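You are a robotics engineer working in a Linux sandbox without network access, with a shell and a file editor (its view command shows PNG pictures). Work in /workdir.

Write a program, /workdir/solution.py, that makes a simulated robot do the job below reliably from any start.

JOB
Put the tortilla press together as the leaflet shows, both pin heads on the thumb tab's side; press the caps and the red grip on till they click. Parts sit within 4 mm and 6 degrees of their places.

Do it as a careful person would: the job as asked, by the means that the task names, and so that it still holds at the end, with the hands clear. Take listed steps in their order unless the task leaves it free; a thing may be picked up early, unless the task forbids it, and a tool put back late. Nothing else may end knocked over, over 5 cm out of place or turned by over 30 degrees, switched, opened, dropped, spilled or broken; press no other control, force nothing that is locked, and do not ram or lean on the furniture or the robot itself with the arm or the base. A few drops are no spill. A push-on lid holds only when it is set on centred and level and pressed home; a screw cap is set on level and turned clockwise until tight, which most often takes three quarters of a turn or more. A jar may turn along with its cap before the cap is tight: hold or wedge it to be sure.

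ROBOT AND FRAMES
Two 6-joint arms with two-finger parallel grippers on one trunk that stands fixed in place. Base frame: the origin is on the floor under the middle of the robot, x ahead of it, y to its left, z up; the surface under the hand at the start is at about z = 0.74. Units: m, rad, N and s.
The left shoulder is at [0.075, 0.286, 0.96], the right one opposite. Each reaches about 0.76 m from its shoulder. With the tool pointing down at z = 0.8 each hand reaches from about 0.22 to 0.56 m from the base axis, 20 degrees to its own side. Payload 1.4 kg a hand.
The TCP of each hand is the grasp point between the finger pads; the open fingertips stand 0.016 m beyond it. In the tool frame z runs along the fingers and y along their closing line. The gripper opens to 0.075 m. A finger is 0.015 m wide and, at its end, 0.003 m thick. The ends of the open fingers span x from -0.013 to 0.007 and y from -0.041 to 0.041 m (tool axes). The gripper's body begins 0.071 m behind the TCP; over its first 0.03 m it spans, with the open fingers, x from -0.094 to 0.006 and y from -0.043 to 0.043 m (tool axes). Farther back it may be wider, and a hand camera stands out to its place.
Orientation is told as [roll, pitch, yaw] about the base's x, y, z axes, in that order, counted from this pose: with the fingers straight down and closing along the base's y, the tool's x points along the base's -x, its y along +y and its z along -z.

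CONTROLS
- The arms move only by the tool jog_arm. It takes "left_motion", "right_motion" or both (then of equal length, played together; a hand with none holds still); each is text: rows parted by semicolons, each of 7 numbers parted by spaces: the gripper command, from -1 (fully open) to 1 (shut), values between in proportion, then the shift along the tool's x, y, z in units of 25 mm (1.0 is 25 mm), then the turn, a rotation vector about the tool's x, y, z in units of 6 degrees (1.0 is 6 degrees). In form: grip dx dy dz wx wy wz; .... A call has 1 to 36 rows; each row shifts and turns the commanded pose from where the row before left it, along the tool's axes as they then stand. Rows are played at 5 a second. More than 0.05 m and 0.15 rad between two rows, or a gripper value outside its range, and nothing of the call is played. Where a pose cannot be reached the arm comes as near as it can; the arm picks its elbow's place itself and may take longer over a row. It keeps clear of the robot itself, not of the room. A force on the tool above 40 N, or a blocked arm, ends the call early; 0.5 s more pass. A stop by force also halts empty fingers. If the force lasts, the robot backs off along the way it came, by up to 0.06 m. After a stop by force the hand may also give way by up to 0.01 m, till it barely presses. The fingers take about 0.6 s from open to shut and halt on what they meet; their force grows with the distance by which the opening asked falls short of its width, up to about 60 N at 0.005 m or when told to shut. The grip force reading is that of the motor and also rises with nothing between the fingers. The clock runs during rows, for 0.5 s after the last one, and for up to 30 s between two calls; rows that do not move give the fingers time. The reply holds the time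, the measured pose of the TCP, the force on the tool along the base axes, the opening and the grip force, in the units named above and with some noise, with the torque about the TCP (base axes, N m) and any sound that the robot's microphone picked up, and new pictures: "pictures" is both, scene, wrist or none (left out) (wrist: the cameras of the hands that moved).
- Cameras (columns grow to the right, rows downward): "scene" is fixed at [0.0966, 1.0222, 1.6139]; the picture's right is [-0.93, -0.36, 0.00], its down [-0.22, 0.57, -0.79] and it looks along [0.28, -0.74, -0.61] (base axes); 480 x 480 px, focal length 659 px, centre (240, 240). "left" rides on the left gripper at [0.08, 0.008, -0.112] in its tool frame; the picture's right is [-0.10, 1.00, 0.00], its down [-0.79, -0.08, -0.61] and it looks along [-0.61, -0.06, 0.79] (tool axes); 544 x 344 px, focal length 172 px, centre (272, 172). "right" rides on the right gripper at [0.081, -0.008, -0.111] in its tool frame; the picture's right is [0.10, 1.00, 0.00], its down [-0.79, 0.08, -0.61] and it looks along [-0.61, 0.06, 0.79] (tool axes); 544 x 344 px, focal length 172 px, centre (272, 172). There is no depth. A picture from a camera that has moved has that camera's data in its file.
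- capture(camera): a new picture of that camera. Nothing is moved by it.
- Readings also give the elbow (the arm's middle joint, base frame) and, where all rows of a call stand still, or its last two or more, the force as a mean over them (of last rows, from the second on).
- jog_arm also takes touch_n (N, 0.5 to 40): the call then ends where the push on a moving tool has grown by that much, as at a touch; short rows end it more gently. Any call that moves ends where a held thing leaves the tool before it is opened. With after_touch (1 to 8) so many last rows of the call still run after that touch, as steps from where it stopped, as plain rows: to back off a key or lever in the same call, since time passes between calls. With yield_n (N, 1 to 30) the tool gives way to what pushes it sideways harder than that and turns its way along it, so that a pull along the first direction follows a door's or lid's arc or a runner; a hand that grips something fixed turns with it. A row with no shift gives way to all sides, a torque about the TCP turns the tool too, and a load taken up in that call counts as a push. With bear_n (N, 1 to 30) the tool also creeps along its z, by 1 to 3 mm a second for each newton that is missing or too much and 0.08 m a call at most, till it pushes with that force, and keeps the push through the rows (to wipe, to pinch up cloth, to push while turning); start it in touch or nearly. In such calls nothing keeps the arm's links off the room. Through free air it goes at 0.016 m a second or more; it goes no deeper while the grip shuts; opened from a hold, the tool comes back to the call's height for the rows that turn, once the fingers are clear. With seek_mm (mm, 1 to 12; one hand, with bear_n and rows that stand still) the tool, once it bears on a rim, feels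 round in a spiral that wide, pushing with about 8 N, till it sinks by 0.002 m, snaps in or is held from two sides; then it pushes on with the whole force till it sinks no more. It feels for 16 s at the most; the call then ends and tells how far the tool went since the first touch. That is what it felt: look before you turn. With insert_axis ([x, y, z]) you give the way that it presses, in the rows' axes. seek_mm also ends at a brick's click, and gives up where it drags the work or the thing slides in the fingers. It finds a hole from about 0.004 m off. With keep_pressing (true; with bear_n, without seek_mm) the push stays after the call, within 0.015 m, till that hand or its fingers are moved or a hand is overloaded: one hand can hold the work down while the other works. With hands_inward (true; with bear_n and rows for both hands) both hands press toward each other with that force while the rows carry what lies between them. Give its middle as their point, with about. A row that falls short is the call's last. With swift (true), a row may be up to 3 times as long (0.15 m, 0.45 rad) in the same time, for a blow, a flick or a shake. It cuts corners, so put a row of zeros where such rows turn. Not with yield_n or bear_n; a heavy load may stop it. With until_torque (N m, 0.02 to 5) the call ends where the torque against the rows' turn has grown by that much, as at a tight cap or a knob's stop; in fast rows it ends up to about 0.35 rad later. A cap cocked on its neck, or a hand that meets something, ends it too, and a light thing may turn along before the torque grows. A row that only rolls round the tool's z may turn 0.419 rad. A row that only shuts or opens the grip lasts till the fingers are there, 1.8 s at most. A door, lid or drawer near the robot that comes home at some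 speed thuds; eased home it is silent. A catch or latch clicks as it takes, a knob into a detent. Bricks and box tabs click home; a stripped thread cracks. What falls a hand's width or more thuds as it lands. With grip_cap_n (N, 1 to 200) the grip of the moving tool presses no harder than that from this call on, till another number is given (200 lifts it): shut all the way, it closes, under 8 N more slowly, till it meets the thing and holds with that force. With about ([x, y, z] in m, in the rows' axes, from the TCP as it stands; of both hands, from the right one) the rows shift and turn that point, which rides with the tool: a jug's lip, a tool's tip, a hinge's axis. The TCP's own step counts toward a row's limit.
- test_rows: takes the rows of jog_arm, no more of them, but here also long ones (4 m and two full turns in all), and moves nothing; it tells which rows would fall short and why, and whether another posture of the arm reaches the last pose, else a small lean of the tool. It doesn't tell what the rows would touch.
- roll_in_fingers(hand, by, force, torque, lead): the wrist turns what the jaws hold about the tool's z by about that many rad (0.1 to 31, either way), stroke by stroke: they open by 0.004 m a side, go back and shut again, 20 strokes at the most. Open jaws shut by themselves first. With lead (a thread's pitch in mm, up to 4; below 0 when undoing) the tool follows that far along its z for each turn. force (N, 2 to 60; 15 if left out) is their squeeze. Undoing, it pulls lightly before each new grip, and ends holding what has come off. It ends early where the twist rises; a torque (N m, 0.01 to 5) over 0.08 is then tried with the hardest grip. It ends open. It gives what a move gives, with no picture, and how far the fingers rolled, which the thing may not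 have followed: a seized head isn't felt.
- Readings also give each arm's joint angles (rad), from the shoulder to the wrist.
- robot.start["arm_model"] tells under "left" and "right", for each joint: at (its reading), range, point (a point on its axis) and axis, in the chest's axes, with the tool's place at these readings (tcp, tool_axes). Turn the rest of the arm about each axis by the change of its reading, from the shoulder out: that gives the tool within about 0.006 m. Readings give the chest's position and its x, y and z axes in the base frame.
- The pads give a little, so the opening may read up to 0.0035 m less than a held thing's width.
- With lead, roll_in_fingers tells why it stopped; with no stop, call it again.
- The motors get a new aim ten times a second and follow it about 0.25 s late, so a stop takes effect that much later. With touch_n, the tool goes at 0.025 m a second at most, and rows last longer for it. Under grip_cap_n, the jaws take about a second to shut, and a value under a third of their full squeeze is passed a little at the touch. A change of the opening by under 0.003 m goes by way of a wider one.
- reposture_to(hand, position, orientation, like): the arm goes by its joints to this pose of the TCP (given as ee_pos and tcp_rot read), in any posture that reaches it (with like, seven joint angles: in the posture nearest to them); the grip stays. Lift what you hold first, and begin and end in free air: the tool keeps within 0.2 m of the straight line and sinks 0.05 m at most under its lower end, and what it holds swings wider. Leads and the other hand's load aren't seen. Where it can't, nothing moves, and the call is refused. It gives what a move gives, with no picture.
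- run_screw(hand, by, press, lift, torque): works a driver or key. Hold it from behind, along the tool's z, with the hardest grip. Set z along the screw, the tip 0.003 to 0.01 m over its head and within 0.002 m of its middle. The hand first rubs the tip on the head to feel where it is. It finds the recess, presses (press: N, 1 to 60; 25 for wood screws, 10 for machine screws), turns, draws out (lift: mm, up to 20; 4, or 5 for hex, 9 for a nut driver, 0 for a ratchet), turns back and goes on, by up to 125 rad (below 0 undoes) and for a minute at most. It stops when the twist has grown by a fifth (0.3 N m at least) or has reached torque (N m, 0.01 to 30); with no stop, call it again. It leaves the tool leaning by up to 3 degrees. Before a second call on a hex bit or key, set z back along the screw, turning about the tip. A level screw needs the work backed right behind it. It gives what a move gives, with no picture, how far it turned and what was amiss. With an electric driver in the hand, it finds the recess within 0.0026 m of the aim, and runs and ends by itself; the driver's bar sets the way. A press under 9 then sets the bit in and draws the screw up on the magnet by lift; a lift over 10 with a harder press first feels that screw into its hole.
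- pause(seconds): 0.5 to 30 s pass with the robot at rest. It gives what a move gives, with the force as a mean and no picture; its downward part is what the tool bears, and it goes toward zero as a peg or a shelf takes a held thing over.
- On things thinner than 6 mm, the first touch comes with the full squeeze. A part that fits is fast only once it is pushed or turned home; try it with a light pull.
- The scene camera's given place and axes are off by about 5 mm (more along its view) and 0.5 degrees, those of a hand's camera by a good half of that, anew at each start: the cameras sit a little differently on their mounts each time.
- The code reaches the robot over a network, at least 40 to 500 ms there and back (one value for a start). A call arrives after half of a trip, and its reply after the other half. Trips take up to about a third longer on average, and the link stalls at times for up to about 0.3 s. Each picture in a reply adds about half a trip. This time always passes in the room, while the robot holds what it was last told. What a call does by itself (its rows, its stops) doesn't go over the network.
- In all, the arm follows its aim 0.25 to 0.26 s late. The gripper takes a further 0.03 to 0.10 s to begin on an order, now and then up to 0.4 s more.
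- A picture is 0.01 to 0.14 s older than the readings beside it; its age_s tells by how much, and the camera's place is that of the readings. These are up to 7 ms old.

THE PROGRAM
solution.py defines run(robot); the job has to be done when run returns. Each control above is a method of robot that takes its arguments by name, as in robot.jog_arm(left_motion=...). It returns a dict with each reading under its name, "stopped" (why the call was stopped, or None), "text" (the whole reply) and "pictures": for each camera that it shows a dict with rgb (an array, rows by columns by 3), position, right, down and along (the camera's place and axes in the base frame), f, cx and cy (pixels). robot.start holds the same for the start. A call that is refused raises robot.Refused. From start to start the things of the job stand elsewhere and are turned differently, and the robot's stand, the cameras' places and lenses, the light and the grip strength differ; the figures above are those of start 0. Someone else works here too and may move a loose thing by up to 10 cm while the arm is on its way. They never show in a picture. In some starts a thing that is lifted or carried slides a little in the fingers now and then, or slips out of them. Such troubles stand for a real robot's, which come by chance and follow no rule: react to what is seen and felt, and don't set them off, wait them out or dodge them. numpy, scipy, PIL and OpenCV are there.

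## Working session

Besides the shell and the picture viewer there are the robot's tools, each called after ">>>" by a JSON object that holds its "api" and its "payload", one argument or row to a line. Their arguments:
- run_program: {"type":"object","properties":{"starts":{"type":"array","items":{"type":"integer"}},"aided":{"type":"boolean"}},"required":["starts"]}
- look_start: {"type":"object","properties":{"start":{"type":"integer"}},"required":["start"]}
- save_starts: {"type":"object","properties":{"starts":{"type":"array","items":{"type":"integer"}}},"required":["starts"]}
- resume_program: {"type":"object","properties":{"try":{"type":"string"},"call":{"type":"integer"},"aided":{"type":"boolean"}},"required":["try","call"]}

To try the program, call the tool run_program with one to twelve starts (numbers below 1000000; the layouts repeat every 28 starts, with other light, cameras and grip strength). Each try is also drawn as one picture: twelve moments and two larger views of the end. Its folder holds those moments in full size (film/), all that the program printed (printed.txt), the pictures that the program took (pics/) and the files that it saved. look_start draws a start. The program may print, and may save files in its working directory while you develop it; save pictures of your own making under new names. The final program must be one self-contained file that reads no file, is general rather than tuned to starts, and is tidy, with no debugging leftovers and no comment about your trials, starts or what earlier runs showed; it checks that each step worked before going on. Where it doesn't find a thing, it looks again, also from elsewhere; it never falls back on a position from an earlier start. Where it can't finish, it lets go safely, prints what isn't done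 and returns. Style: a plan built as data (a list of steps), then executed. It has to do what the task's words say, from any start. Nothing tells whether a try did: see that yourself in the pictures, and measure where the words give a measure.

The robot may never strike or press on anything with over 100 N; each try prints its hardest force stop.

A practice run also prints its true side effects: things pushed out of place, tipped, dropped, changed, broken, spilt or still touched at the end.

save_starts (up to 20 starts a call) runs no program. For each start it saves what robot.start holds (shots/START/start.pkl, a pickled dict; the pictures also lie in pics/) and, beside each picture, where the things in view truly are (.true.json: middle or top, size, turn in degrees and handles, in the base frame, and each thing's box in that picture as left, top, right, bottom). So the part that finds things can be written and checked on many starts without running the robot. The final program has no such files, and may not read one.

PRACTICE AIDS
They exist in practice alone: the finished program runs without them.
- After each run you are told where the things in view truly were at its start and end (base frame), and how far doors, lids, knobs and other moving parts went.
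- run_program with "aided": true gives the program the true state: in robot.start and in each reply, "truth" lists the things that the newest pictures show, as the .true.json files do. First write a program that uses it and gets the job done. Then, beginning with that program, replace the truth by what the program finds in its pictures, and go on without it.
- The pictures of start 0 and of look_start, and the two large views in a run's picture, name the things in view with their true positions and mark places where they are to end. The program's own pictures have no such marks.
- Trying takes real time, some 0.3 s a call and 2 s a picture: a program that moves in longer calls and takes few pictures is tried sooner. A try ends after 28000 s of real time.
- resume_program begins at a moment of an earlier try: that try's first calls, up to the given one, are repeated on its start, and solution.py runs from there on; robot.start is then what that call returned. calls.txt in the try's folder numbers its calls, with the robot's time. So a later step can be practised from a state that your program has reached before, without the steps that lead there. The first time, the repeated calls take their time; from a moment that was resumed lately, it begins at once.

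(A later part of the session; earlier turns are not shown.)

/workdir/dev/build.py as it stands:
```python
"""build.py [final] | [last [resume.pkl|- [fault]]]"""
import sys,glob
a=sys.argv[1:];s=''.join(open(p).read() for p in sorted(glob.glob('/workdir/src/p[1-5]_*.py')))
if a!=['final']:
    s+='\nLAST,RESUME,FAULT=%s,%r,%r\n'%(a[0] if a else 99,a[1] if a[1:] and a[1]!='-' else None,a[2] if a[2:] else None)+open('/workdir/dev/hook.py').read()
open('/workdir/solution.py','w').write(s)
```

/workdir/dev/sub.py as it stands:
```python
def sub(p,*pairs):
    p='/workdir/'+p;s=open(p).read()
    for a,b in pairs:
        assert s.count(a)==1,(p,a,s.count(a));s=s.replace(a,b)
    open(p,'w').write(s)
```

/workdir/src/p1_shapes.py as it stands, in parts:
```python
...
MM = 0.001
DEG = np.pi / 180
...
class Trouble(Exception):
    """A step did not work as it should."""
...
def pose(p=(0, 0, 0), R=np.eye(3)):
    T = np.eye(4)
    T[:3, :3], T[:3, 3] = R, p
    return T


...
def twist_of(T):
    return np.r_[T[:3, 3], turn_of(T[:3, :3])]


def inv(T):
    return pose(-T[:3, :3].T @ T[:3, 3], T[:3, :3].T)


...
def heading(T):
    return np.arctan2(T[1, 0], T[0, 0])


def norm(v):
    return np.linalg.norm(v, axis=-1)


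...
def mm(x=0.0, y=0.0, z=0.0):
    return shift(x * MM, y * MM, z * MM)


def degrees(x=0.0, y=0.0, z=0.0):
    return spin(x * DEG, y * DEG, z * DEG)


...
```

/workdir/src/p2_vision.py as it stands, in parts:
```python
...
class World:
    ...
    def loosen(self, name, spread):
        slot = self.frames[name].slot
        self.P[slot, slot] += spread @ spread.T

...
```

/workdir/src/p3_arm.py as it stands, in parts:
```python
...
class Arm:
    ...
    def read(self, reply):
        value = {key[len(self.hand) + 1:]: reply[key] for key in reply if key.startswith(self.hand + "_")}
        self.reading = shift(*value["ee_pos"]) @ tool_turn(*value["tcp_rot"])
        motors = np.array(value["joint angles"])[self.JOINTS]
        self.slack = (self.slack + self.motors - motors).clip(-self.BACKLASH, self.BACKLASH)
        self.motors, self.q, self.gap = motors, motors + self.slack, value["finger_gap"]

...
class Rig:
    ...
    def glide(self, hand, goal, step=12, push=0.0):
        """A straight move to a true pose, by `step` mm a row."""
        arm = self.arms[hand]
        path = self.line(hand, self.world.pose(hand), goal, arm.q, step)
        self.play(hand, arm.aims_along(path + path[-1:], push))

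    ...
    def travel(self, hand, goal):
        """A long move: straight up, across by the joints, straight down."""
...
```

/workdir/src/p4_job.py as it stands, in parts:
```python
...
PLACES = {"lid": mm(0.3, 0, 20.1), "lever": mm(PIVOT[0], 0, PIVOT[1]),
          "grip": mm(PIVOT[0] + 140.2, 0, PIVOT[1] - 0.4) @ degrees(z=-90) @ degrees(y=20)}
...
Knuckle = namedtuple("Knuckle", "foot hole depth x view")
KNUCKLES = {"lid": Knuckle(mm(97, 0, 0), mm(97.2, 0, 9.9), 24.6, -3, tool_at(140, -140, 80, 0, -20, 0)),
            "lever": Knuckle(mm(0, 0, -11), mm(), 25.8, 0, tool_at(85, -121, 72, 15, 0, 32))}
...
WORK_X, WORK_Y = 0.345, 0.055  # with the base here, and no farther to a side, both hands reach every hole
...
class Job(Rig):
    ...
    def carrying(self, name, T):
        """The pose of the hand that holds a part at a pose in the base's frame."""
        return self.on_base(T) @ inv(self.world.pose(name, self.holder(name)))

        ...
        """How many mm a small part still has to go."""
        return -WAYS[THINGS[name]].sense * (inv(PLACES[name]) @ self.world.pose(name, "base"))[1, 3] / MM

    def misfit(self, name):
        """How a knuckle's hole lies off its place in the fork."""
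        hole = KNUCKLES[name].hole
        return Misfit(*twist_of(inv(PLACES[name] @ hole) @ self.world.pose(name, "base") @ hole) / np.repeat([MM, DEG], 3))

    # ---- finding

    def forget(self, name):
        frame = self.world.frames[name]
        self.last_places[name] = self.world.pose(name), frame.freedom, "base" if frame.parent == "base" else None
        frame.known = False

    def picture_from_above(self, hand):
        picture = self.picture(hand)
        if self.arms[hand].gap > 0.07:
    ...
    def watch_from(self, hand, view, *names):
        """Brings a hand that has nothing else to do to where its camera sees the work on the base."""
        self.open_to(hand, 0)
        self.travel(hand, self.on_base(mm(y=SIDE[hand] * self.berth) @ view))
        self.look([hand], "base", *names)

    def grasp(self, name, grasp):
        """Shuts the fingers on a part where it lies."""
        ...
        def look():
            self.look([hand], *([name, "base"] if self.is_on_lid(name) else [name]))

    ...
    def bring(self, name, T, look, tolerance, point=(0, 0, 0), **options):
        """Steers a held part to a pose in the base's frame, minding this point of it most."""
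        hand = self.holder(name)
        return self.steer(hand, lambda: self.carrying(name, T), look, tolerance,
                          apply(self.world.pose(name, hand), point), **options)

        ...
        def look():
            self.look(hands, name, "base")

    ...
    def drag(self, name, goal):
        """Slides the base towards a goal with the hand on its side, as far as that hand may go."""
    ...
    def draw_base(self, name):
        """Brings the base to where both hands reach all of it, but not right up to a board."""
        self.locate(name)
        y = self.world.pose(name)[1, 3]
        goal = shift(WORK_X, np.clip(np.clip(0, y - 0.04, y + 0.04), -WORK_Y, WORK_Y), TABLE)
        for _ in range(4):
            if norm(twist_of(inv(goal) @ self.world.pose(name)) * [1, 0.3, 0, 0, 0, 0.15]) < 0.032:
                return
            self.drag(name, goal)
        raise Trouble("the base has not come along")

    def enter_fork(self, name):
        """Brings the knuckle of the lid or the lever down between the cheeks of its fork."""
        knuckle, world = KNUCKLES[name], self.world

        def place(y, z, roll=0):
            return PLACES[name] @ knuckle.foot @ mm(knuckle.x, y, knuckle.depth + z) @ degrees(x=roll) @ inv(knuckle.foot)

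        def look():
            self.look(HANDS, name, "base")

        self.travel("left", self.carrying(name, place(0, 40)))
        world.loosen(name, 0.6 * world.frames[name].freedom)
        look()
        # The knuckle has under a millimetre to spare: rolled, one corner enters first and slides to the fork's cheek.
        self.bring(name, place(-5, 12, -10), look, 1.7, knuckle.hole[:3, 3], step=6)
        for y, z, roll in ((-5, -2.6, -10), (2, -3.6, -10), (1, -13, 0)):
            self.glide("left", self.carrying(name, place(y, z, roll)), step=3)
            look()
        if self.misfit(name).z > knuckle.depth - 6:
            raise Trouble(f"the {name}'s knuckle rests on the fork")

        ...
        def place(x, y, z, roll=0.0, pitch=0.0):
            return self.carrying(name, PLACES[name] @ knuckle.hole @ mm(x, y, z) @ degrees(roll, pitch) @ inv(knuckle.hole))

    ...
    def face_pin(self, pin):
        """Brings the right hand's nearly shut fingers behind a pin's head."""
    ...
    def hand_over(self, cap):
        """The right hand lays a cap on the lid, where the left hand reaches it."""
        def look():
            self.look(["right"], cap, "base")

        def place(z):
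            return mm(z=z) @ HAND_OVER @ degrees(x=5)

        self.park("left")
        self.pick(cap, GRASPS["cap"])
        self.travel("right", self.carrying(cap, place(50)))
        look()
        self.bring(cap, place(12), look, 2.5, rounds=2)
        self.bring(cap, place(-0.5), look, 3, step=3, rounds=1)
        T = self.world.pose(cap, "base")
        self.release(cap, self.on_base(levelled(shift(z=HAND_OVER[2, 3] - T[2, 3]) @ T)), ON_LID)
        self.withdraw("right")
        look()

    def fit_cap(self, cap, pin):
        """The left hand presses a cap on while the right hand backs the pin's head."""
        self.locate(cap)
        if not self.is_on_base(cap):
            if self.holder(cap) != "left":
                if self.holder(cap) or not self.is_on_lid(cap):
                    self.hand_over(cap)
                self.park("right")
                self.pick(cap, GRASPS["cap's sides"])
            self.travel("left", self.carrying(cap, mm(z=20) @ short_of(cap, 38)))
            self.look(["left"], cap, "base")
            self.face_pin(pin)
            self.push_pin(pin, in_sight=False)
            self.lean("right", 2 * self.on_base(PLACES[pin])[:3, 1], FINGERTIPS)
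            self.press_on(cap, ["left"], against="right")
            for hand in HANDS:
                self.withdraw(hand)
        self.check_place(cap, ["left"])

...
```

```bash
cd /workdir && cat src/p2_vision.py
```

```text
# ---------------------------------------------------------------- pictures

class Picture:
    """One camera picture with the edge and colour maps that the fits read."""

    def __init__(self, camera, data):
        self.camera, self.rgb, self.f = camera, data["rgb"], data["f"]
        self.centre = np.array([data["cx"], data["cy"]]) - 0.5
        self.size = np.array(self.rgb.shape[1::-1])
        axes = Rotation.from_matrix(np.c_[data["right"], data["down"], data["along"]]).as_matrix()
        self.given_pose = pose(data["position"], axes)
        self.smooth = cv2.GaussianBlur(self.rgb.astype(np.float32), (0, 0), 0.5)
        self.maps = {}

    def project(self, points):
        return points[..., :2] / np.maximum(points[..., 2:], 1e-3) * self.f + self.centre

    def shows(self, points):
        at = self.project(points)
        return (points[..., 2] > 0.02) & (at > 3).all(-1) & (at < self.size - 4).all(-1)

    def cell(self, at):
        """Row and column of the pixels nearest to these places."""
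        at = np.clip(np.rint(at).astype(int), 0, self.size - 1)
        return at[..., 1], at[..., 0]

    def edgelets(self, points, spans):
        """Place, normal and length in the picture of short edge pieces given in the camera's frame."""
        at = self.project(points)
        run = self.project(points + spans) - at
        length = norm(run) + 1e-9
        return at, np.c_[-run[:, 1], run[:, 0]] / length[:, None], np.minimum(length, 5)

    def edge_map(self, spread):
        """For each of twelve directions, how near (within `spread` pixels) an edge of it lies."""
        if not self.maps.get(0):
            log = cv2.GaussianBlur(np.log(self.smooth + 20), (0, 0), 0.7)
            gx, gy = cv2.Sobel(log, -1, 1, 0, scale=1 / 8), cv2.Sobel(log, -1, 0, 1, scale=1 / 8)
            a, b = (gx * gx - gy * gy).mean(2), 2 * (gx * gy).mean(2)
            angle, steep = 0.5 * np.arctan2(b, a), np.sqrt(np.hypot(a, b))
            X, Y = np.meshgrid(*(np.arange(n, dtype=np.float32) for n in self.size))
            near = {k: cv2.remap(steep, X + k * np.cos(angle), Y + k * np.sin(angle), cv2.INTER_LINEAR) for k in (-2, -1, 1, 2)}
            peak = (steep - np.minimum(near[2], near[-2])).clip(0) * (steep >= np.maximum(near[1], near[-1]))
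            edge = peak ** 2 / (peak ** 2 + 0.012 ** 2)
            self.maps[0] = [(edge * np.exp(-(np.sin(angle - k * np.pi / 12) / 0.27) ** 2)).astype(np.float32) for k in range(12)]
        if spread not in self.maps:
            disc = cv2.getStructuringElement(cv2.MORPH_ELLIPSE, (2 * spread + 1,) * 2)
            self.maps[spread] = np.array([cv2.GaussianBlur(cv2.dilate(m, disc), (0, 0), 0.8 * spread) for m in self.maps[0]])
        return self.maps[spread]

    def edge_score(self, at, normals, spread):
        direction = np.rint(np.arctan2(normals[:, 1], normals[:, 0]) * 12 / np.pi).astype(int) % 12
        return self.edge_map(spread)[(direction, *self.cell(at))].mean(-1)

    def colour_map(self, colour):
        if colour not in self.maps:
            pixels = self.smooth[::4, ::4].reshape(-1, 3) + 1
            pale = pixels[(pixels.min(1) > 0.55 * pixels.max(1)) & (pixels.sum(1) > np.median(pixels.sum(1)))]
            white = np.median(pale, 0) if len(pale) > 50 else np.full(3, 190.0)
            r, g, b = np.moveaxis((self.smooth + 2) / white, 2, 0)
            yellow = cv2.GaussianBlur((2 * g - r - b) / (r + g + b + 0.3), (0, 0), 0.8).clip(0, 0.25)
            around = cv2.medianBlur((1000 * yellow).astype(np.uint8), 51).clip(25, 70) / 1000
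            shares = {"red": (g < 0.55 * r) & (b > 0.7 * g) & (r > 0.25), "black": (r < 0.42) & (g < 0.42) & (b > 0.65 * r),
                      "brass": ((yellow - around - 0.015) / 0.04).clip(0, 1)}
            self.maps.update({name: cv2.dilate(share.astype(np.float32), np.ones((3, 3))) for name, share in shares.items()})
        return self.maps[colour]

    def nearest_edges(self, at, normals, tolerance):
        """How far along its normal each place lies from the likeliest edge, and how clear that edge is."""
        s = np.arange(-3 * tolerance - 1.5, 3 * tolerance + 1.6, 0.5)
        profile = 0
        for k in (-1, 0, 1):
            q = (at + k * normals[:, ::-1] * [1, -1])[:, None] + normals[:, None] * s[:, None]
            profile = profile + cv2.remap(self.smooth, q.astype(np.float32), None, cv2.INTER_CUBIC,
                                          borderMode=cv2.BORDER_REPLICATE) / 3
        steep = np.sqrt((((profile[:, 2:] - profile[:, :-2]) / (profile.mean(1, keepdims=True) + 20)) ** 2).mean(2))
        a, b, c = steep[:, :-2], steep[:, 1:-1], steep[:, 2:]
        is_peak = (b > a) & (b >= c)
        offset = np.where(is_peak, s[2:-2] + 0.25 * (a - c) / np.minimum(a - 2 * b + c, -1e-9), 0)
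        clear = is_peak * b ** 2 / (b ** 2 + 0.02 ** 2)
        merit = clear * (b / steep.max(1, keepdims=True).clip(1e-6)) ** 0.7 * np.exp(-0.5 * (offset / (1.5 * tolerance)) ** 2)
        best = np.arange(len(at)), merit.argmax(1)
        return offset[best], clear[best]

    def motion(self, A, points):
        """How the pictures of a thing's points move with a twist of the thing; A is its pose in the camera."""
        seen = apply(A, points)
        rate = np.zeros((len(points), 2, 3))
        rate[:, 0, 0] = rate[:, 1, 1] = 1
        rate[:, :, 2] = -seen[:, :2] / seen[:, 2:]
        rate = (rate * (self.f / seen[:, 2])[:, None, None]) @ A[:3, :3]
        return np.concatenate([rate, np.cross(points[:, None], rate)], 2)

    def edge_equations(self, A, points, spans, tolerance):
        """Normal equations for the twist that lays a thing's edges on the picture's, and the share that matches."""
        seen = apply(A, points)
        at, normals, length = self.edgelets(seen, spans @ A[:3, :3].T)
        blur = np.hypot(0.75, 0.35 * MM * self.f / seen[:, 2].clip(0.04))
        offset, clear = self.nearest_edges(at, normals, tolerance * np.median(blur) / 0.8)
        J = np.einsum("ni,nij->nj", normals, self.motion(A, points))
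        weight = 0.3 * length * clear / blur ** 2 / (1 + (offset / (blur * tolerance)) ** 2) ** 2
        match = np.average(clear * np.exp(-0.5 * (offset / blur) ** 2), weights=length)
        return J.T @ (J * weight[:, None]), J.T @ (weight * offset), match


def nominal_mount(hand):
    vector = {"left": [-0.4965, -0.5476, 1.602], "right": [-0.5334, -0.484, 1.4157]}[hand]
    return pose([0.08, 0.008 * SIDE[hand], -0.1113], turn(vector))


def true_mount(picture, gap):
    """The camera's pose in the tool's frame, from the outline of the fingers; None if it does not show."""
    points, spans = [], []
    for outline in (FINGER_BACK, FINGER_FRONT):
        for side in (-1, 1):
            P = finger_points(outline, side, gap)
            for a, b in zip(P, P[1:]):
                points += [a + (b - a) * t for t in (0.1, 0.3, 0.5, 0.7, 0.9)]
                spans += [(b - a) / 5] * 5
    points, spans, nominal = np.array(points), np.array(spans), inv(nominal_mount(picture.camera))
    at, normals, _ = picture.edgelets(apply(nominal, points), spans @ nominal[:3, :3].T)
    grid = np.stack(np.meshgrid(*[np.arange(-8, 9) * MM] * 3), -1).reshape(-1, 3)
    score = picture.edge_score(at + np.einsum("nij,gj->gni", picture.motion(nominal, points)[:, :, :3], grid), normals, 1)
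    x = np.r_[grid[np.argmax(score - (norm(grid) / 0.03) ** 2)], 0, 0, 0]
    prior = np.diag(1 / np.array([3 * MM] * 3 + [0.2 * DEG] * 3) ** 2)
    for tolerance in (1.5, 1, 1, 1):
        H, b, match = picture.edge_equations(nominal @ twist(x), points, spans, tolerance)
        x += np.linalg.solve(H + prior, b - prior @ x)
    return inv(nominal @ twist(x)) if match > 0.7 else None


# ---------------------------------------------------------------- what is known of the world

def spread_of(x, y, z, roll, pitch, yaw):
    """The root of a pose's covariance, from deviations in mm and degrees."""
    return np.diag([x * MM, y * MM, z * MM, roll * DEG, pitch * DEG, yaw * DEG])


def fading(A, B):
    """The share of a hand's own pose error that stays the same from one pose to another."""
    way = twist_of(inv(A) @ B)
    return np.exp(-(norm(way[:3]) / 0.35) ** 2 - (norm(way[3:]) / 1.2) ** 2)


class Frame:
    """A pose, given in its parent's frame, with six places in the filter's state for its error."""

    def __init__(self, index, shape=None):
        self.slot, self.shape = slice(6 * index, 6 * index + 6), shape
        self.local, self.parent, self.known, self.freedom = np.eye(4), None, False, np.zeros((6, 6))


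class World:
    """A Kalman filter over the poses of the things, the hands and the joints' offsets."""

    FIT_SPREAD = spread_of(0.15, 0.15, 0.15, 0.1, 0.1, 0.1)
    HAND_SPREAD = spread_of(4, 4, 4, 0.9, 0.9, 0.9)
    GOOD_MATCH = 0.45

    def __init__(self, things):
        names = [*HANDS, *(hand + " joints" for hand in HANDS), *things]
        self.frames = {name: Frame(i, SHAPES[things[name]] if name in things else None) for i, name in enumerate(names)}
        self.things = list(things)
        self.x, self.P = np.zeros(6 * len(names)), np.zeros((6 * len(names),) * 2)
        self.mount = {hand: nominal_mount(hand) for hand in HANDS}
        self.joint_map, self.gripper, self.last_seen, self.usual = {}, {}, {}, {}
        self.rng = np.random.default_rng(0)
        for hand in HANDS:
            self.loosen(hand, self.HAND_SPREAD)
            self.loosen(hand + " joints", np.diag([0.7, 2, 3, 3.5, 1.5, 1.7]) * DEG)

    def loosen(self, name, spread):
        slot = self.frames[name].slot
        self.P[slot, slot] += spread @ spread.T

    def put(self, name, T, spread, parent=None):
        """Sets a thing's pose (given in the room) anew; the spread also tells how it may move there later."""
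        frame = self.frames[name]
        frame.local, frame.parent, frame.known = inv(self.pose(parent)) @ T if parent else T, parent, True
        self.x[frame.slot] = self.P[frame.slot] = self.P[:, frame.slot] = 0
        frame.freedom = spread
        self.loosen(name, spread)

    def knows(self, name):
        frame = self.frames[name]
        return frame.known and (frame.parent not in self.things or self.knows(frame.parent))

    def middle(self, name):
        return apply(self.pose(name), self.frames[name].shape.middle)

    def hand_moved(self, hand, reading, joint_map, gap):
        self.frames[hand].local, self.joint_map[hand], self.gripper[hand] = reading, joint_map, hand_solids(gap)
        self.last_seen.setdefault(hand, reading)

    def catch_up(self):
        """The part of a hand's error that joint offsets do not explain fades with the way that it has gone."""
        for hand in HANDS:
            frame, before = self.frames[hand], self.last_seen[hand]
            keep, play = fading(before, frame.local), min(1.0, norm(before[:3, 3] - frame.local[:3, 3]) / 0.001)
            self.x[frame.slot] *= keep
            self.P[frame.slot] *= keep
            self.P[:, frame.slot] *= keep
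            self.loosen(hand, self.HAND_SPREAD * np.sqrt(1 - keep ** 2 + 0.15 * play ** 2))
            self.last_seen[hand] = frame.local

    def error(self, name):
        frame = self.frames[name]
        if name not in HANDS:
            return self.x[frame.slot]
        offsets = self.x[self.frames[name + " joints"].slot]
        return self.x[frame.slot] * fading(self.last_seen[name], frame.local) + self.joint_map[name] @ offsets

    def pose(self, name, within=None):
        frame = self.frames[name]
        T = frame.local @ twist(self.error(name))
        T = self.pose(frame.parent) @ T if frame.parent else T
        return inv(self.pose(within)) @ T if within else T

    def camera(self, hand):
        return self.pose(hand) @ self.mount[hand]

    def sway(self, name):
        """How a frame's pose moves with the state, as a twist in the room's axes."""
        frame, A = self.frames[name], adjoint(self.pose(name))
        J = self.sway(frame.parent) if frame.parent else np.zeros((6, len(self.x)))
        J[:, frame.slot] += A
        if name in HANDS:
            J[:, self.frames[name + " joints"].slot] += A @ self.joint_map[name]
        return J

    def relative_sway(self, name, other):
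        return adjoint(inv(self.pose(name))) @ (self.sway(name) - self.sway(other))

    def assume(self, rate, error, deviation):
        """Takes as measured that a figure, which moves with the state at this rate, is zero."""
        gain = self.P @ rate / (rate @ self.P @ rate + deviation ** 2)
        self.x, self.P = self.x - gain * error, self.P - np.outer(gain, rate @ self.P)

    def trust_position(self, hand):
        """The joints' offsets turn a hand by degrees, but leave its TCP near to where it is read."""
        for row in self.joint_map[hand][:3]:
            rate = np.zeros(len(self.x))
            rate[self.frames[hand + " joints"].slot] = row
            self.assume(rate, rate @ self.x, 7 * MM)

    def solids(self):
        hands = [(hand, self.gripper[hand]) for hand in HANDS]
        return hands + [(name, self.frames[name].shape.solids) for name in self.things if self.knows(name)]

    def unhidden(self, picture, name, points, inner=False):
        """Which of a thing's points nothing known hides from the camera; the thing itself does not hide inner ones."""
        camera, T = self.camera(picture.camera), self.pose(name)
        i = np.flatnonzero(picture.shows(apply(inv(camera) @ T, points)))
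        for other, solids in self.solids():
            if not (inner and other == name):
                into = inv(self.pose(other))
                i = i[~hidden_by(solids, apply(into, camera[:3, 3]), apply(into @ T, points[i]))]
        return i

    def in_view(self, picture, name):
        """The edge points of a thing that the camera sees, and their spans."""
        shape = self.frames[name].shape
        i = shape.edges_facing(apply(inv(self.pose(name)), self.camera(picture.camera)[:3, 3]))
        i = i[self.unhidden(picture, name, shape.points[i])]
        return shape.points[i], shape.spans[i]

    def _views(self, picture, names):
        """For each thing of which enough is in view: its edge points, their spans and their length in pixels."""
        views = {}
        for name in names:
            points, spans = self.in_view(picture, name)
            A = inv(self.camera(picture.camera)) @ self.pose(name)
            length = picture.edgelets(apply(A, points), spans @ A[:3, :3].T)[2]
            if length.sum() > 16:
                views[name] = points, spans, length
        return views

    def _rough_fit(self, picture, names, prior_state):
        """Searches the few directions of the state that move the edges most, from coarse to fine."""
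        views = self._views(picture, names)
        if not views:
            return
        values, vectors = np.linalg.eigh(self.P)
        root = vectors * np.sqrt(values.clip(0))
        share = min(1.0, 220 / sum(len(points) for points, _, _ in views.values()))
        parts = []
        for name, (points, spans, length) in views.items():
            i = self.rng.choice(len(points), max(6, int(share * len(points))), p=length / length.sum())
            A = inv(self.camera(picture.camera)) @ self.pose(name)
            parts.append((*picture.edgelets(apply(A, points[i]), spans[i] @ A[:3, :3].T)[:2],
                          picture.motion(A, points[i]) @ self.relative_sway(name, picture.camera)))
        at, normals, motion = map(np.concatenate, zip(*parts))
        _, size, modes = np.linalg.svd((motion @ root).reshape(2 * len(at), -1) / np.sqrt(len(at)), full_matrices=False)
        if size[0] < 0.8:
            return
        size, modes = size[:8].clip(1e-3), root @ modes[:8].T
        at, motion = at + motion @ (prior_state - self.x), (motion @ modes).reshape(2 * len(at), -1)
        tries = self.rng.normal(size=(3000 if size[0] > 4 else 600, len(size))) * 1.2
        for spread in [s for s in (8, 8, 5, 5, 3, 3, 2, 2, 1, 1, 1) if s <= max(1, 0.6 * size[0])]:
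            score = picture.edge_score(at + (tries @ motion.T).reshape(len(tries), -1, 2), normals, spread)
            best = tries[np.argsort(0.004 * (tries ** 2).sum(1) - score)[:50]]
            a, b, c = best[self.rng.integers(0, 50, (3, 800))]
            tries = np.r_[best, a + 0.5 * (b - c) + self.rng.normal(size=a.shape) * np.minimum(0.4 * spread / size, 0.3)]
        self.x = prior_state + modes @ best[0]

    def _fine_fit(self, pictures, names, prior_state, tolerances):
        """The iterated Kalman update; gives the matching share of each thing's edges in each picture, and the covariance."""
        views, matches, gain = [], {}, self.P
        for k, tolerance in enumerate(tolerances):
            if k in (0, 2):
                views = [(picture, *view) for picture in pictures for view in self._views(picture, names[picture]).items()]
            information, pull, matches = np.zeros_like(self.P), np.zeros_like(self.x), {}
            for picture, name, (points, spans, _) in views:
                A = inv(self.camera(picture.camera)) @ self.pose(name)
                H, b, matches[picture, name] = picture.edge_equations(A, points, spans, tolerance)
                J = self.relative_sway(name, picture.camera)
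                soften = J.T @ np.linalg.inv(np.eye(6) + H @ self.FIT_SPREAD ** 2)
                information += soften @ H @ J
                pull += soften @ b
            gain = np.linalg.solve(np.eye(len(self.x)) + self.P @ information, self.P)
            self.x = prior_state + gain @ (pull + information @ (self.x - prior_state))
        return matches, (gain + gain.T) / 2

    def _fit_one(self, picture, names):
        """Updates the state from those of the things that match a picture; gives the match of each in view."""
        prior_state, result = self.x.copy(), {}
        while names:
            for _ in range(2):
                self._rough_fit(picture, names, prior_state)
            matches, P = self._fine_fit([picture], {picture: names}, prior_state, (2, 1.4, 1, 1))
            result.update(matches)
            if matches and min(matches.values()) >= self.GOOD_MATCH:
                self.P = P
                break
            self.x = prior_state.copy()
            names = [key[1] for key in matches if key != min(matches, key=matches.get)]
        return result

    def fit(self, pictures, names):
        """Fits things to pictures that were taken together, one after the other and then all at once."""
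        self.catch_up()
        prior_state, prior_spread, result = self.x.copy(), self.P.copy(), {}
        for picture in pictures:
            result.update(self._fit_one(picture, [name for name in names if self.knows(name)]))
        if len(pictures) > 1:
            good = {picture: [name for name in names if result.get((picture, name), 0) >= self.GOOD_MATCH] for picture in pictures}
            self.P = prior_spread
            matches, self.P = self._fine_fit(pictures, good, prior_state, (1.2, 1))
            result.update(matches)
        return result

    def company(self, wanted):
        """These things, the parts that are on them, and the loose things that lie near those of them that are loose."""
        loose = [name for name in self.things if self.frames[name].parent is None and name != "base"]
        return [name for name in self.things if name in wanted or self.frames[name].parent in wanted or name in loose
                and any(norm(self.middle(name) - self.middle(other)) < 0.13 for other in wanted if other in loose)]

    def observe(self, pictures, wanted):
        """Fits things, if need be on the guess that they have moved; gives those that should show but do not."""
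        self.catch_up()
        before, best = (self.x.copy(), self.P.copy()), None
        expected = {name for picture in pictures for name, view in self._views(picture, wanted).items() if view[2].sum() > 30}
        for doubt, order in ((0, 1), (1.5, -1), (4, 1)):
            self.x, self.P = before[0].copy(), before[1].copy()
            for name in wanted:
                self.loosen(name, doubt * self.frames[name].freedom)
            fitted = {(picture, name): match * min(1, self.colour_share(picture, name) / 0.3)
                      for (picture, name), match in self.fit(pictures[::order], self.company(wanted)).items()}
            matches = {key: match for key, match in fitted.items() if key[1] in wanted}
            merit = sum(match for match in matches.values() if match >= self.GOOD_MATCH)
            if best is None or merit > best[0] + 0.06:
                best = merit, matches, fitted, self.x, self.P
            if all(match > min(self.usual.get((picture.camera, name), 0.8) - 0.04, 0.8) for (picture, name), match in best[1].items()):
                break
            if doubt and all(match >= self.frames[name].shape.sure for (_, name), match in best[1].items()):
                break
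        _, matches, fitted, self.x, self.P = best
        self.usual.update({(picture.camera, name): match for (picture, name), match in matches.items()})
        shown = {name for (_, name), match in fitted.items() if match > np.clip(self.frames[name].shape.sure - 0.1, self.GOOD_MATCH, 0.55)}
        shown |= {self.frames[name].parent for name in shown if not self.frames[name].shape.colour}
        return [name for name in wanted if name in expected - shown]

    def confirm(self, picture, name, T, spread, parent):
        """Tells whether a thing shows near a guessed pose; if so, it is known there from now on."""
        self.catch_up()
        frame, before = self.frames[name], (self.x.copy(), self.P.copy())
        self.put(name, T, spread, parent)
        self.usual.pop((picture.camera, name), None)
        self.observe([picture], [name])
        frame.known = self.usual.get((picture.camera, name), 0) > frame.shape.sure
        if not frame.known:
            self.x, self.P = before
        return frame.known

    def _is_free(self, name, middles):
        """For places of a thing's middle, whether no other thing of its kind is known to lie there."""
        shape, free = self.frames[name].shape, np.ones(len(middles), bool)
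        for other in self.things:
            if other != name and self.knows(other) and self.frames[other].shape is shape:
                free &= norm(middles[:, None] - apply(self.pose(other), shape.probes)).min(1) > 0.016
        return free

    def _candidates(self, picture, name, height, yaws):
        """The poses lying level below the camera whose edges and colour match the picture best."""
        shape, camera = self.frames[name].shape, self.camera(picture.camera)
        into, tile, radius, found = inv(camera), 0.1, 0.23 if shape.colour else 0.3, []
        for corner in np.stack(np.meshgrid(*[np.arange(-4, 5) * tile] * 2), -1).reshape(-1, 2):
            middle = np.r_[camera[:2, 3] + corner, height]
            if norm(corner - [0.1, 0]) > radius:
                continue
            steps = np.arange(-tile / 2, tile / 2, 3 * MM if shape.colour else 4 * MM)
            grid = np.stack(np.meshgrid(steps, steps, [0.0]), -1).reshape(-1, 3)
            grid = grid[picture.shows(apply(into, middle + grid))]
            for hand in HANDS:
                back = inv(self.pose(hand))
                grid = grid[~hidden_by(self.gripper[hand], apply(back, camera[:3, 3]), apply(back, middle + grid))]
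            for yaw in np.arange(*yaws, min(8 * DEG, 0.01 / shape.length)):
                T = shift(*middle) @ spin(z=yaw)
                A, offsets, bonus = into @ T, grid, 0
                if shape.colour:
                    probes = apply(A, shape.probes) + (grid @ into[:3, :3].T)[:, None]
                    bonus = picture.colour_map(shape.colour)[picture.cell(picture.project(probes))].mean(1)
                    likely = (bonus > 0.4) & self._is_free(name, grid + apply(T, shape.middle))
                    offsets, bonus = grid[likely], bonus[likely]
                if len(offsets) == 0:
                    continue
                eye = inv(A)[:3, 3]
                i = self.rng.permutation(shape.edges_facing(eye))[:200]
                i = i[~hidden_by(shape.solids, eye, shape.points[i])]
                points = apply(A, shape.points[i])
                normals = picture.edgelets(points, shape.spans[i] @ A[:3, :3].T)[1]
                at = picture.project(points + (offsets @ into[:3, :3].T)[:, None])
                score = picture.edge_score(at, normals, 2) + 0.5 * bonus
                found.append((score.max(), shift(*offsets[score.argmax()]) @ T))
        return [T for _, T in sorted(found, key=lambda item: -item[0])]

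    def colour_share(self, picture, name):
        """The share of what is in view of a thing that has its colour."""
        shape, A = self.frames[name].shape, inv(self.camera(picture.camera)) @ self.pose(name)
        probes = shape.probes[self.unhidden(picture, name, shape.probes, inner=True)] if shape.colour else []
        if len(probes) == 0:
            return 1.0
        return picture.colour_map(shape.colour)[picture.cell(picture.project(apply(A, probes)))].mean()

    def _put_as_seen(self, picture, name, T, spread):
        """Sets a thing's pose so that its place in the picture is known, but not its place in the room."""
        self.put(name, T, spread + spread_of(60, 60, 0, 0, 0, 15))
        motion = picture.motion(inv(self.camera(picture.camera)) @ T, self.frames[name].shape.points[::7]).reshape(-1, 6)
        J = self.relative_sway(name, picture.camera)
        information = J.T @ (motion.T @ motion / len(motion) / 2 ** 2) @ J
        self.P = np.linalg.solve(np.eye(len(self.x)) + self.P @ information, self.P)

    def find(self, picture, name, height, yaws, spread):
        """Searches a picture for a thing that lies at this height, turned between two yaws; tells whether it was found."""
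        self.catch_up()
        frame, before, tried, results = self.frames[name], (self.x.copy(), self.P.copy()), [], []
        for T in self._candidates(picture, name, height, yaws):
            if any(norm(twist_of(inv(T) @ other) * [1, 1, 1, 0, 0, 0.05]) < 0.02 for other in tried):
                continue
            tried.append(T)
            self._put_as_seen(picture, name, T, spread)
            match, T_fitted = self.fit([picture], [name]).get((picture, name), 0), self.pose(name)
            whole = len(self.in_view(picture, name)[0]) / len(frame.shape.edges_facing(
                apply(inv(T_fitted), self.camera(picture.camera)[:3, 3])))
            match *= min(1, whole / 0.5) * min(1, self.colour_share(picture, name) / 0.7)
            results.append((match * self._is_free(name, apply(T_fitted, [frame.shape.middle]))[0], T, self.x, self.P))
            self.x, self.P = before[0].copy(), before[1].copy()
            if len(tried) == 5:
                break
        match, *state = max(results, key=lambda result: result[0], default=[0])
        frame.known, frame.freedom = match > frame.shape.sure, spread
        if frame.known:
            frame.local, self.x, self.P = state
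            self.loosen(name, 0.5 * spread)
        return frame.known
```

```bash
cd /workdir
cat > /tmp/e.py <<'E'
exec(open('dev/sub.py').read())
sub('src/p4_job.py',
('''mm(97.2, 0, 9.9), 24.6, -3, tool_at''','''mm(97.2, 0, 9.9), 24.6, -2, tool_at'''),
('''        def place(y, z, roll=0):
            return PLACES[name] @ knuckle.foot @ mm(knuckle.x, y, knuckle.depth + z) @ degrees(x=roll) @ inv(knuckle.foot)
''','''        def place(x, y, z, roll=0):
            return PLACES[name] @ knuckle.foot @ mm(x, y, knuckle.depth + z) @ degrees(x=roll) @ inv(knuckle.foot)
'''),
('''        self.travel("left", self.carrying(name, place(0, 40)))
        world.loosen(name, 0.6 * world.frames[name].freedom)
        look()
        # The knuckle has under a millimetre to spare: rolled, one corner enters first and slides to the fork's cheek.
        self.bring(name, place(-5, 12, -10), look, 1.7, knuckle.hole[:3, 3], step=6)
        for y, z, roll in ((-5, -2.6, -10), (2, -3.6, -10), (1, -13, 0)):
            self.glide("left", self.carrying(name, place(y, z, roll)), step=3)
''','''        self.travel("left", self.carrying(name, place(12, 0, 42)))
        world.loosen(name, 0.6 * world.frames[name].freedom)
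        look()
        self.check_base()
        self.bring(name, place(10, -3, 34, -5), look, 4.5, rounds=1)
        # The knuckle has under a millimetre to spare: rolled, one corner enters first and slides to the fork's cheek.
        self.bring(name, place(2, -5, 12, -10), look, 1.7, knuckle.hole[:3, 3], step=6)
        for way in ((1, -5, -2.6, -10), (0.5, 2, -3.6, -10), (0, 1, -13, 0)):
            self.glide("left", self.carrying(name, place(*way)), step=3)
'''),
('''        self.look([hand], "base", *names)
''','''        self.look([hand], "base", *names)
        self.check_base()
'''),
('''    # ---- finding
''','''    def check_base(self):
        """Has the base drawn within reach anew if it has been moved out of it."""
        T = self.world.pose("base")
        if "base" in self.done and (abs(T[0, 3] - WORK_X) > 0.04 or abs(T[1, 3]) > WORK_Y + 0.05 or abs(heading(T)) > 15 * DEG):
            self.done.discard("base")
            raise Trouble("the base has been moved")

    # ---- finding
'''),
('''        self.travel("right", self.carrying(cap, place(50)))
        look()
''','''        self.travel("right", self.carrying(cap, place(50)))
        look()
        self.check_base()
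'''),
('''            self.look(["left"], cap, "base")
            self.face_pin(pin)
''','''            self.look(["left"], cap, "base")
            self.check_base()
            self.face_pin(pin)
'''),
)
E
python3 /tmp/e.py; cat dev/mock.py
```

```text
"""offline smoke test: perfect robot, vision believes its own predictions. mock.py [start] [fault rate] [seed]"""
import sys,pickle,json,glob,time,traceback
exec(''.join(open(p).read() for p in sorted(glob.glob('/workdir/src/p[1-5]_*.py'))))
sys.path.insert(0,'/workdir/dev');from geo import true_pose
S=int(sys.argv[1]) if sys.argv[1:] else 0;RATE=float(sys.argv[2]) if sys.argv[2:] else 0;rng=np.random.default_rng(int(sys.argv[3]) if sys.argv[3:] else 0)
start=pickle.load(open('/workdir/shots/%d/start.pkl'%S,'rb'))
truth=json.load(open(sorted(glob.glob('/workdir/shots/%d/pics/*scene.true.json'%S))[0]))['things']
JOB=[None]
class Mock:
    class Refused(Exception): pass
    def __init__(s):
        s.start=start;s.arms={h:Arm(start,h) for h in HANDS};s.q={h:a.q for h,a in s.arms.items()};s.cmd={h:a.forward(a.q)[0] for h,a in s.arms.items()};s.gap={h:.075 for h in HANDS};s.n=0;s.leans=0
        s.cam={h:inv(a.tool_in_camera) for h,a in s.arms.items()};s.width={h:0 for h in HANDS}
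    def reply(s,text=''):
        s.n+=1;o={'stopped':None,'text':text}
        if s.n>6000: raise SystemExit('endless')
        for h,a in s.arms.items():
            T=a.forward(s.q[h])[0];o[h+'_ee_pos']=T[:3,3];o[h+'_tcp_rot']=Rotation.from_matrix((T@inv(FINGERS_DOWN))[:3,:3]).as_euler('xyz');o[h+'_joint angles']=np.insert(s.q[h],2,0);o[h+'_finger_gap']=s.gap[h];o[h+'_ft_force']=[0,0,0];o[h+'_torque']=[0,0,0]
        return o
    def jog_arm(s,pictures=None,**kw):
        text=''
        for k,v in kw.items():
            if not k.endswith('_motion'): continue
            h=k[:-7];a=s.arms[h];rows=np.array([r.split() for r in v.split(';')],float);assert 1<=len(rows)<=36
            f=sys._getframe();names=[]
            while f: names.append(f.f_code.co_name);f=f.f_back
            for r in rows:
                assert norm(r[1:4])*.025<=.05 and norm(r[4:])*6*DEG<=.15 and abs(r[0])<=1,r
                s.cmd[h]=s.cmd[h]@twist(r[1:]*np.repeat([25*MM,6*DEG],3))
            j=JOB[0].arms[h];a.q=s.q[h];a.low,a.high=j.low-0.3,j.high+0.05
            q=a.inverse(s.cmd[h],s.q[h])
            if q is None:
                q=a.inverse(s.cmd[h],j.aim)
            if q is None: text+='out of reach';s.cmd[h]=a.forward(s.q[h])[0]
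            elif 'lean' not in names:
                borne=j.give(j.weight*UP,j.weight_point);q=q-borne;s.q[h]=np.clip(s.q[h],q-a.PLAY,q+a.PLAY)
            if 'lean' in names and 'press_on' in names:
                s.leans+=1
                if s.leans%7==0: text+='heard: snap'
            asked=(1-rows[-1][0])/2*.075
            if 'grasp' in names and asked<.001:
                f=sys._getframe()
                while f.f_code.co_name!='grasp': f=f.f_back
                s.width[h]=f.f_locals['grasp'].width*MM
            if asked>s.width[h] or rng.random()<RATE/3 and 'grasp' not in names: s.width[h]=0
            s.gap[h]=max(asked,s.width[h])
            if rng.random()<RATE/6: o=s.reply(text);o['stopped']='blocked';s.cmd={h:a.forward(s.q[h])[0] for h,a in s.arms.items()};return o
        return s.reply(text)
    def reposture_to(s,hand,position,orientation,like):
        s.q[hand]=np.delete(like,2);s.cmd[hand]=s.arms[hand].forward(s.q[hand])[0];return s.reply()
    def pause(s,seconds): return s.reply()
    def capture(s,camera):
        s.n+=1;d=dict(start['pictures'][camera])
        if camera!='scene':
            T=s.arms[camera].forward(s.q[camera])[0]@s.cam[camera];d.update(position=T[:3,3],right=T[:3,0],down=T[:3,1],along=T[:3,2])
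        return {'text':'','pictures':{camera:d}}
TN={'base':'press base','lid':'press lid','lever':'press lever','pin':'brass pin','cap':'pin cap','grip':'lever grip'}
def find(w,picture,name,*a,**k):
    t=[t for t in truth if t['name']==TN[THINGS[name]]][-1 if name.startswith('near') else 0];T=true_pose(t);T=T[1] if isinstance(T,tuple) else T
    w.put(name,T,ON_BOARD);return True
World.find=find;World.fit=lambda w,*a:{};World.confirm=lambda *a:False
World.observe=lambda w,pictures,wanted:[n for n in wanted if rng.random()<RATE/3]
_release=Job.release
def release(j,name,T,spread,parent=None): _release(j,name,j.on_base(PLACES[name]) if name in KNUCKLES and parent else T,spread,parent)
Job.release=release
Rig.calibrate=lambda *a:None
_init=Job.__init__
def init(j,r): JOB[0]=j;_init(j,r)
Job.__init__=init
m=Mock();t=time.time();run(m);print(m.n,'calls %.0f s'%(time.time()-t))
```

```bash
cd /workdir && cat > /tmp/e.py <<'E'
exec(open('dev/sub.py').read())
sub('src/p4_job.py',
('''    def check_base(self):
        """Has the base drawn within reach anew if it has been moved out of it."""
        T = self.world.pose("base")
        if "base" in self.done and (abs(T[0, 3] - WORK_X) > 0.04 or abs(T[1, 3]) > WORK_Y + 0.05 or abs(heading(T)) > 15 * DEG):
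''','''    def base_astray(self):
        """How far (mm) the base is from where both hands reach all of it; a degree counts as 2.6 mm."""
        T = self.world.pose("base")
        return norm([T[0, 3] - WORK_X, max(0, abs(T[1, 3]) - WORK_Y), 0.15 * heading(T)]) / MM

    def check_base(self):
        if self.base_astray() > 45:
'''),
('''            if norm(twist_of(inv(goal) @ self.world.pose(name)) * [1, 0.3, 0, 0, 0, 0.15]) < 0.032:
''','''            if self.base_astray() < 30:
'''),
)
E
python3 /tmp/e.py; python3 dev/build.py && for s in 3 9 18; do OMP_NUM_THREADS=1 python3 dev/mock.py $s | tail -3; done; OMP_NUM_THREADS=1 python3 dev/mock.py 5 0.03 1 | tail
```

```text
The press is put together.
604 calls 5 s
The press is put together.
596 calls 6 s
The press is put together.
619 calls 6 s
press the far cap on: the far cap has slipped out of the left hand
press the far cap on: the far cap has slipped out of the left hand
press the far cap on: the left hand was held back on its way
lay the lever into the tall fork: the lever has slipped out of the left hand
The press is put together.
909 calls 9 s
```

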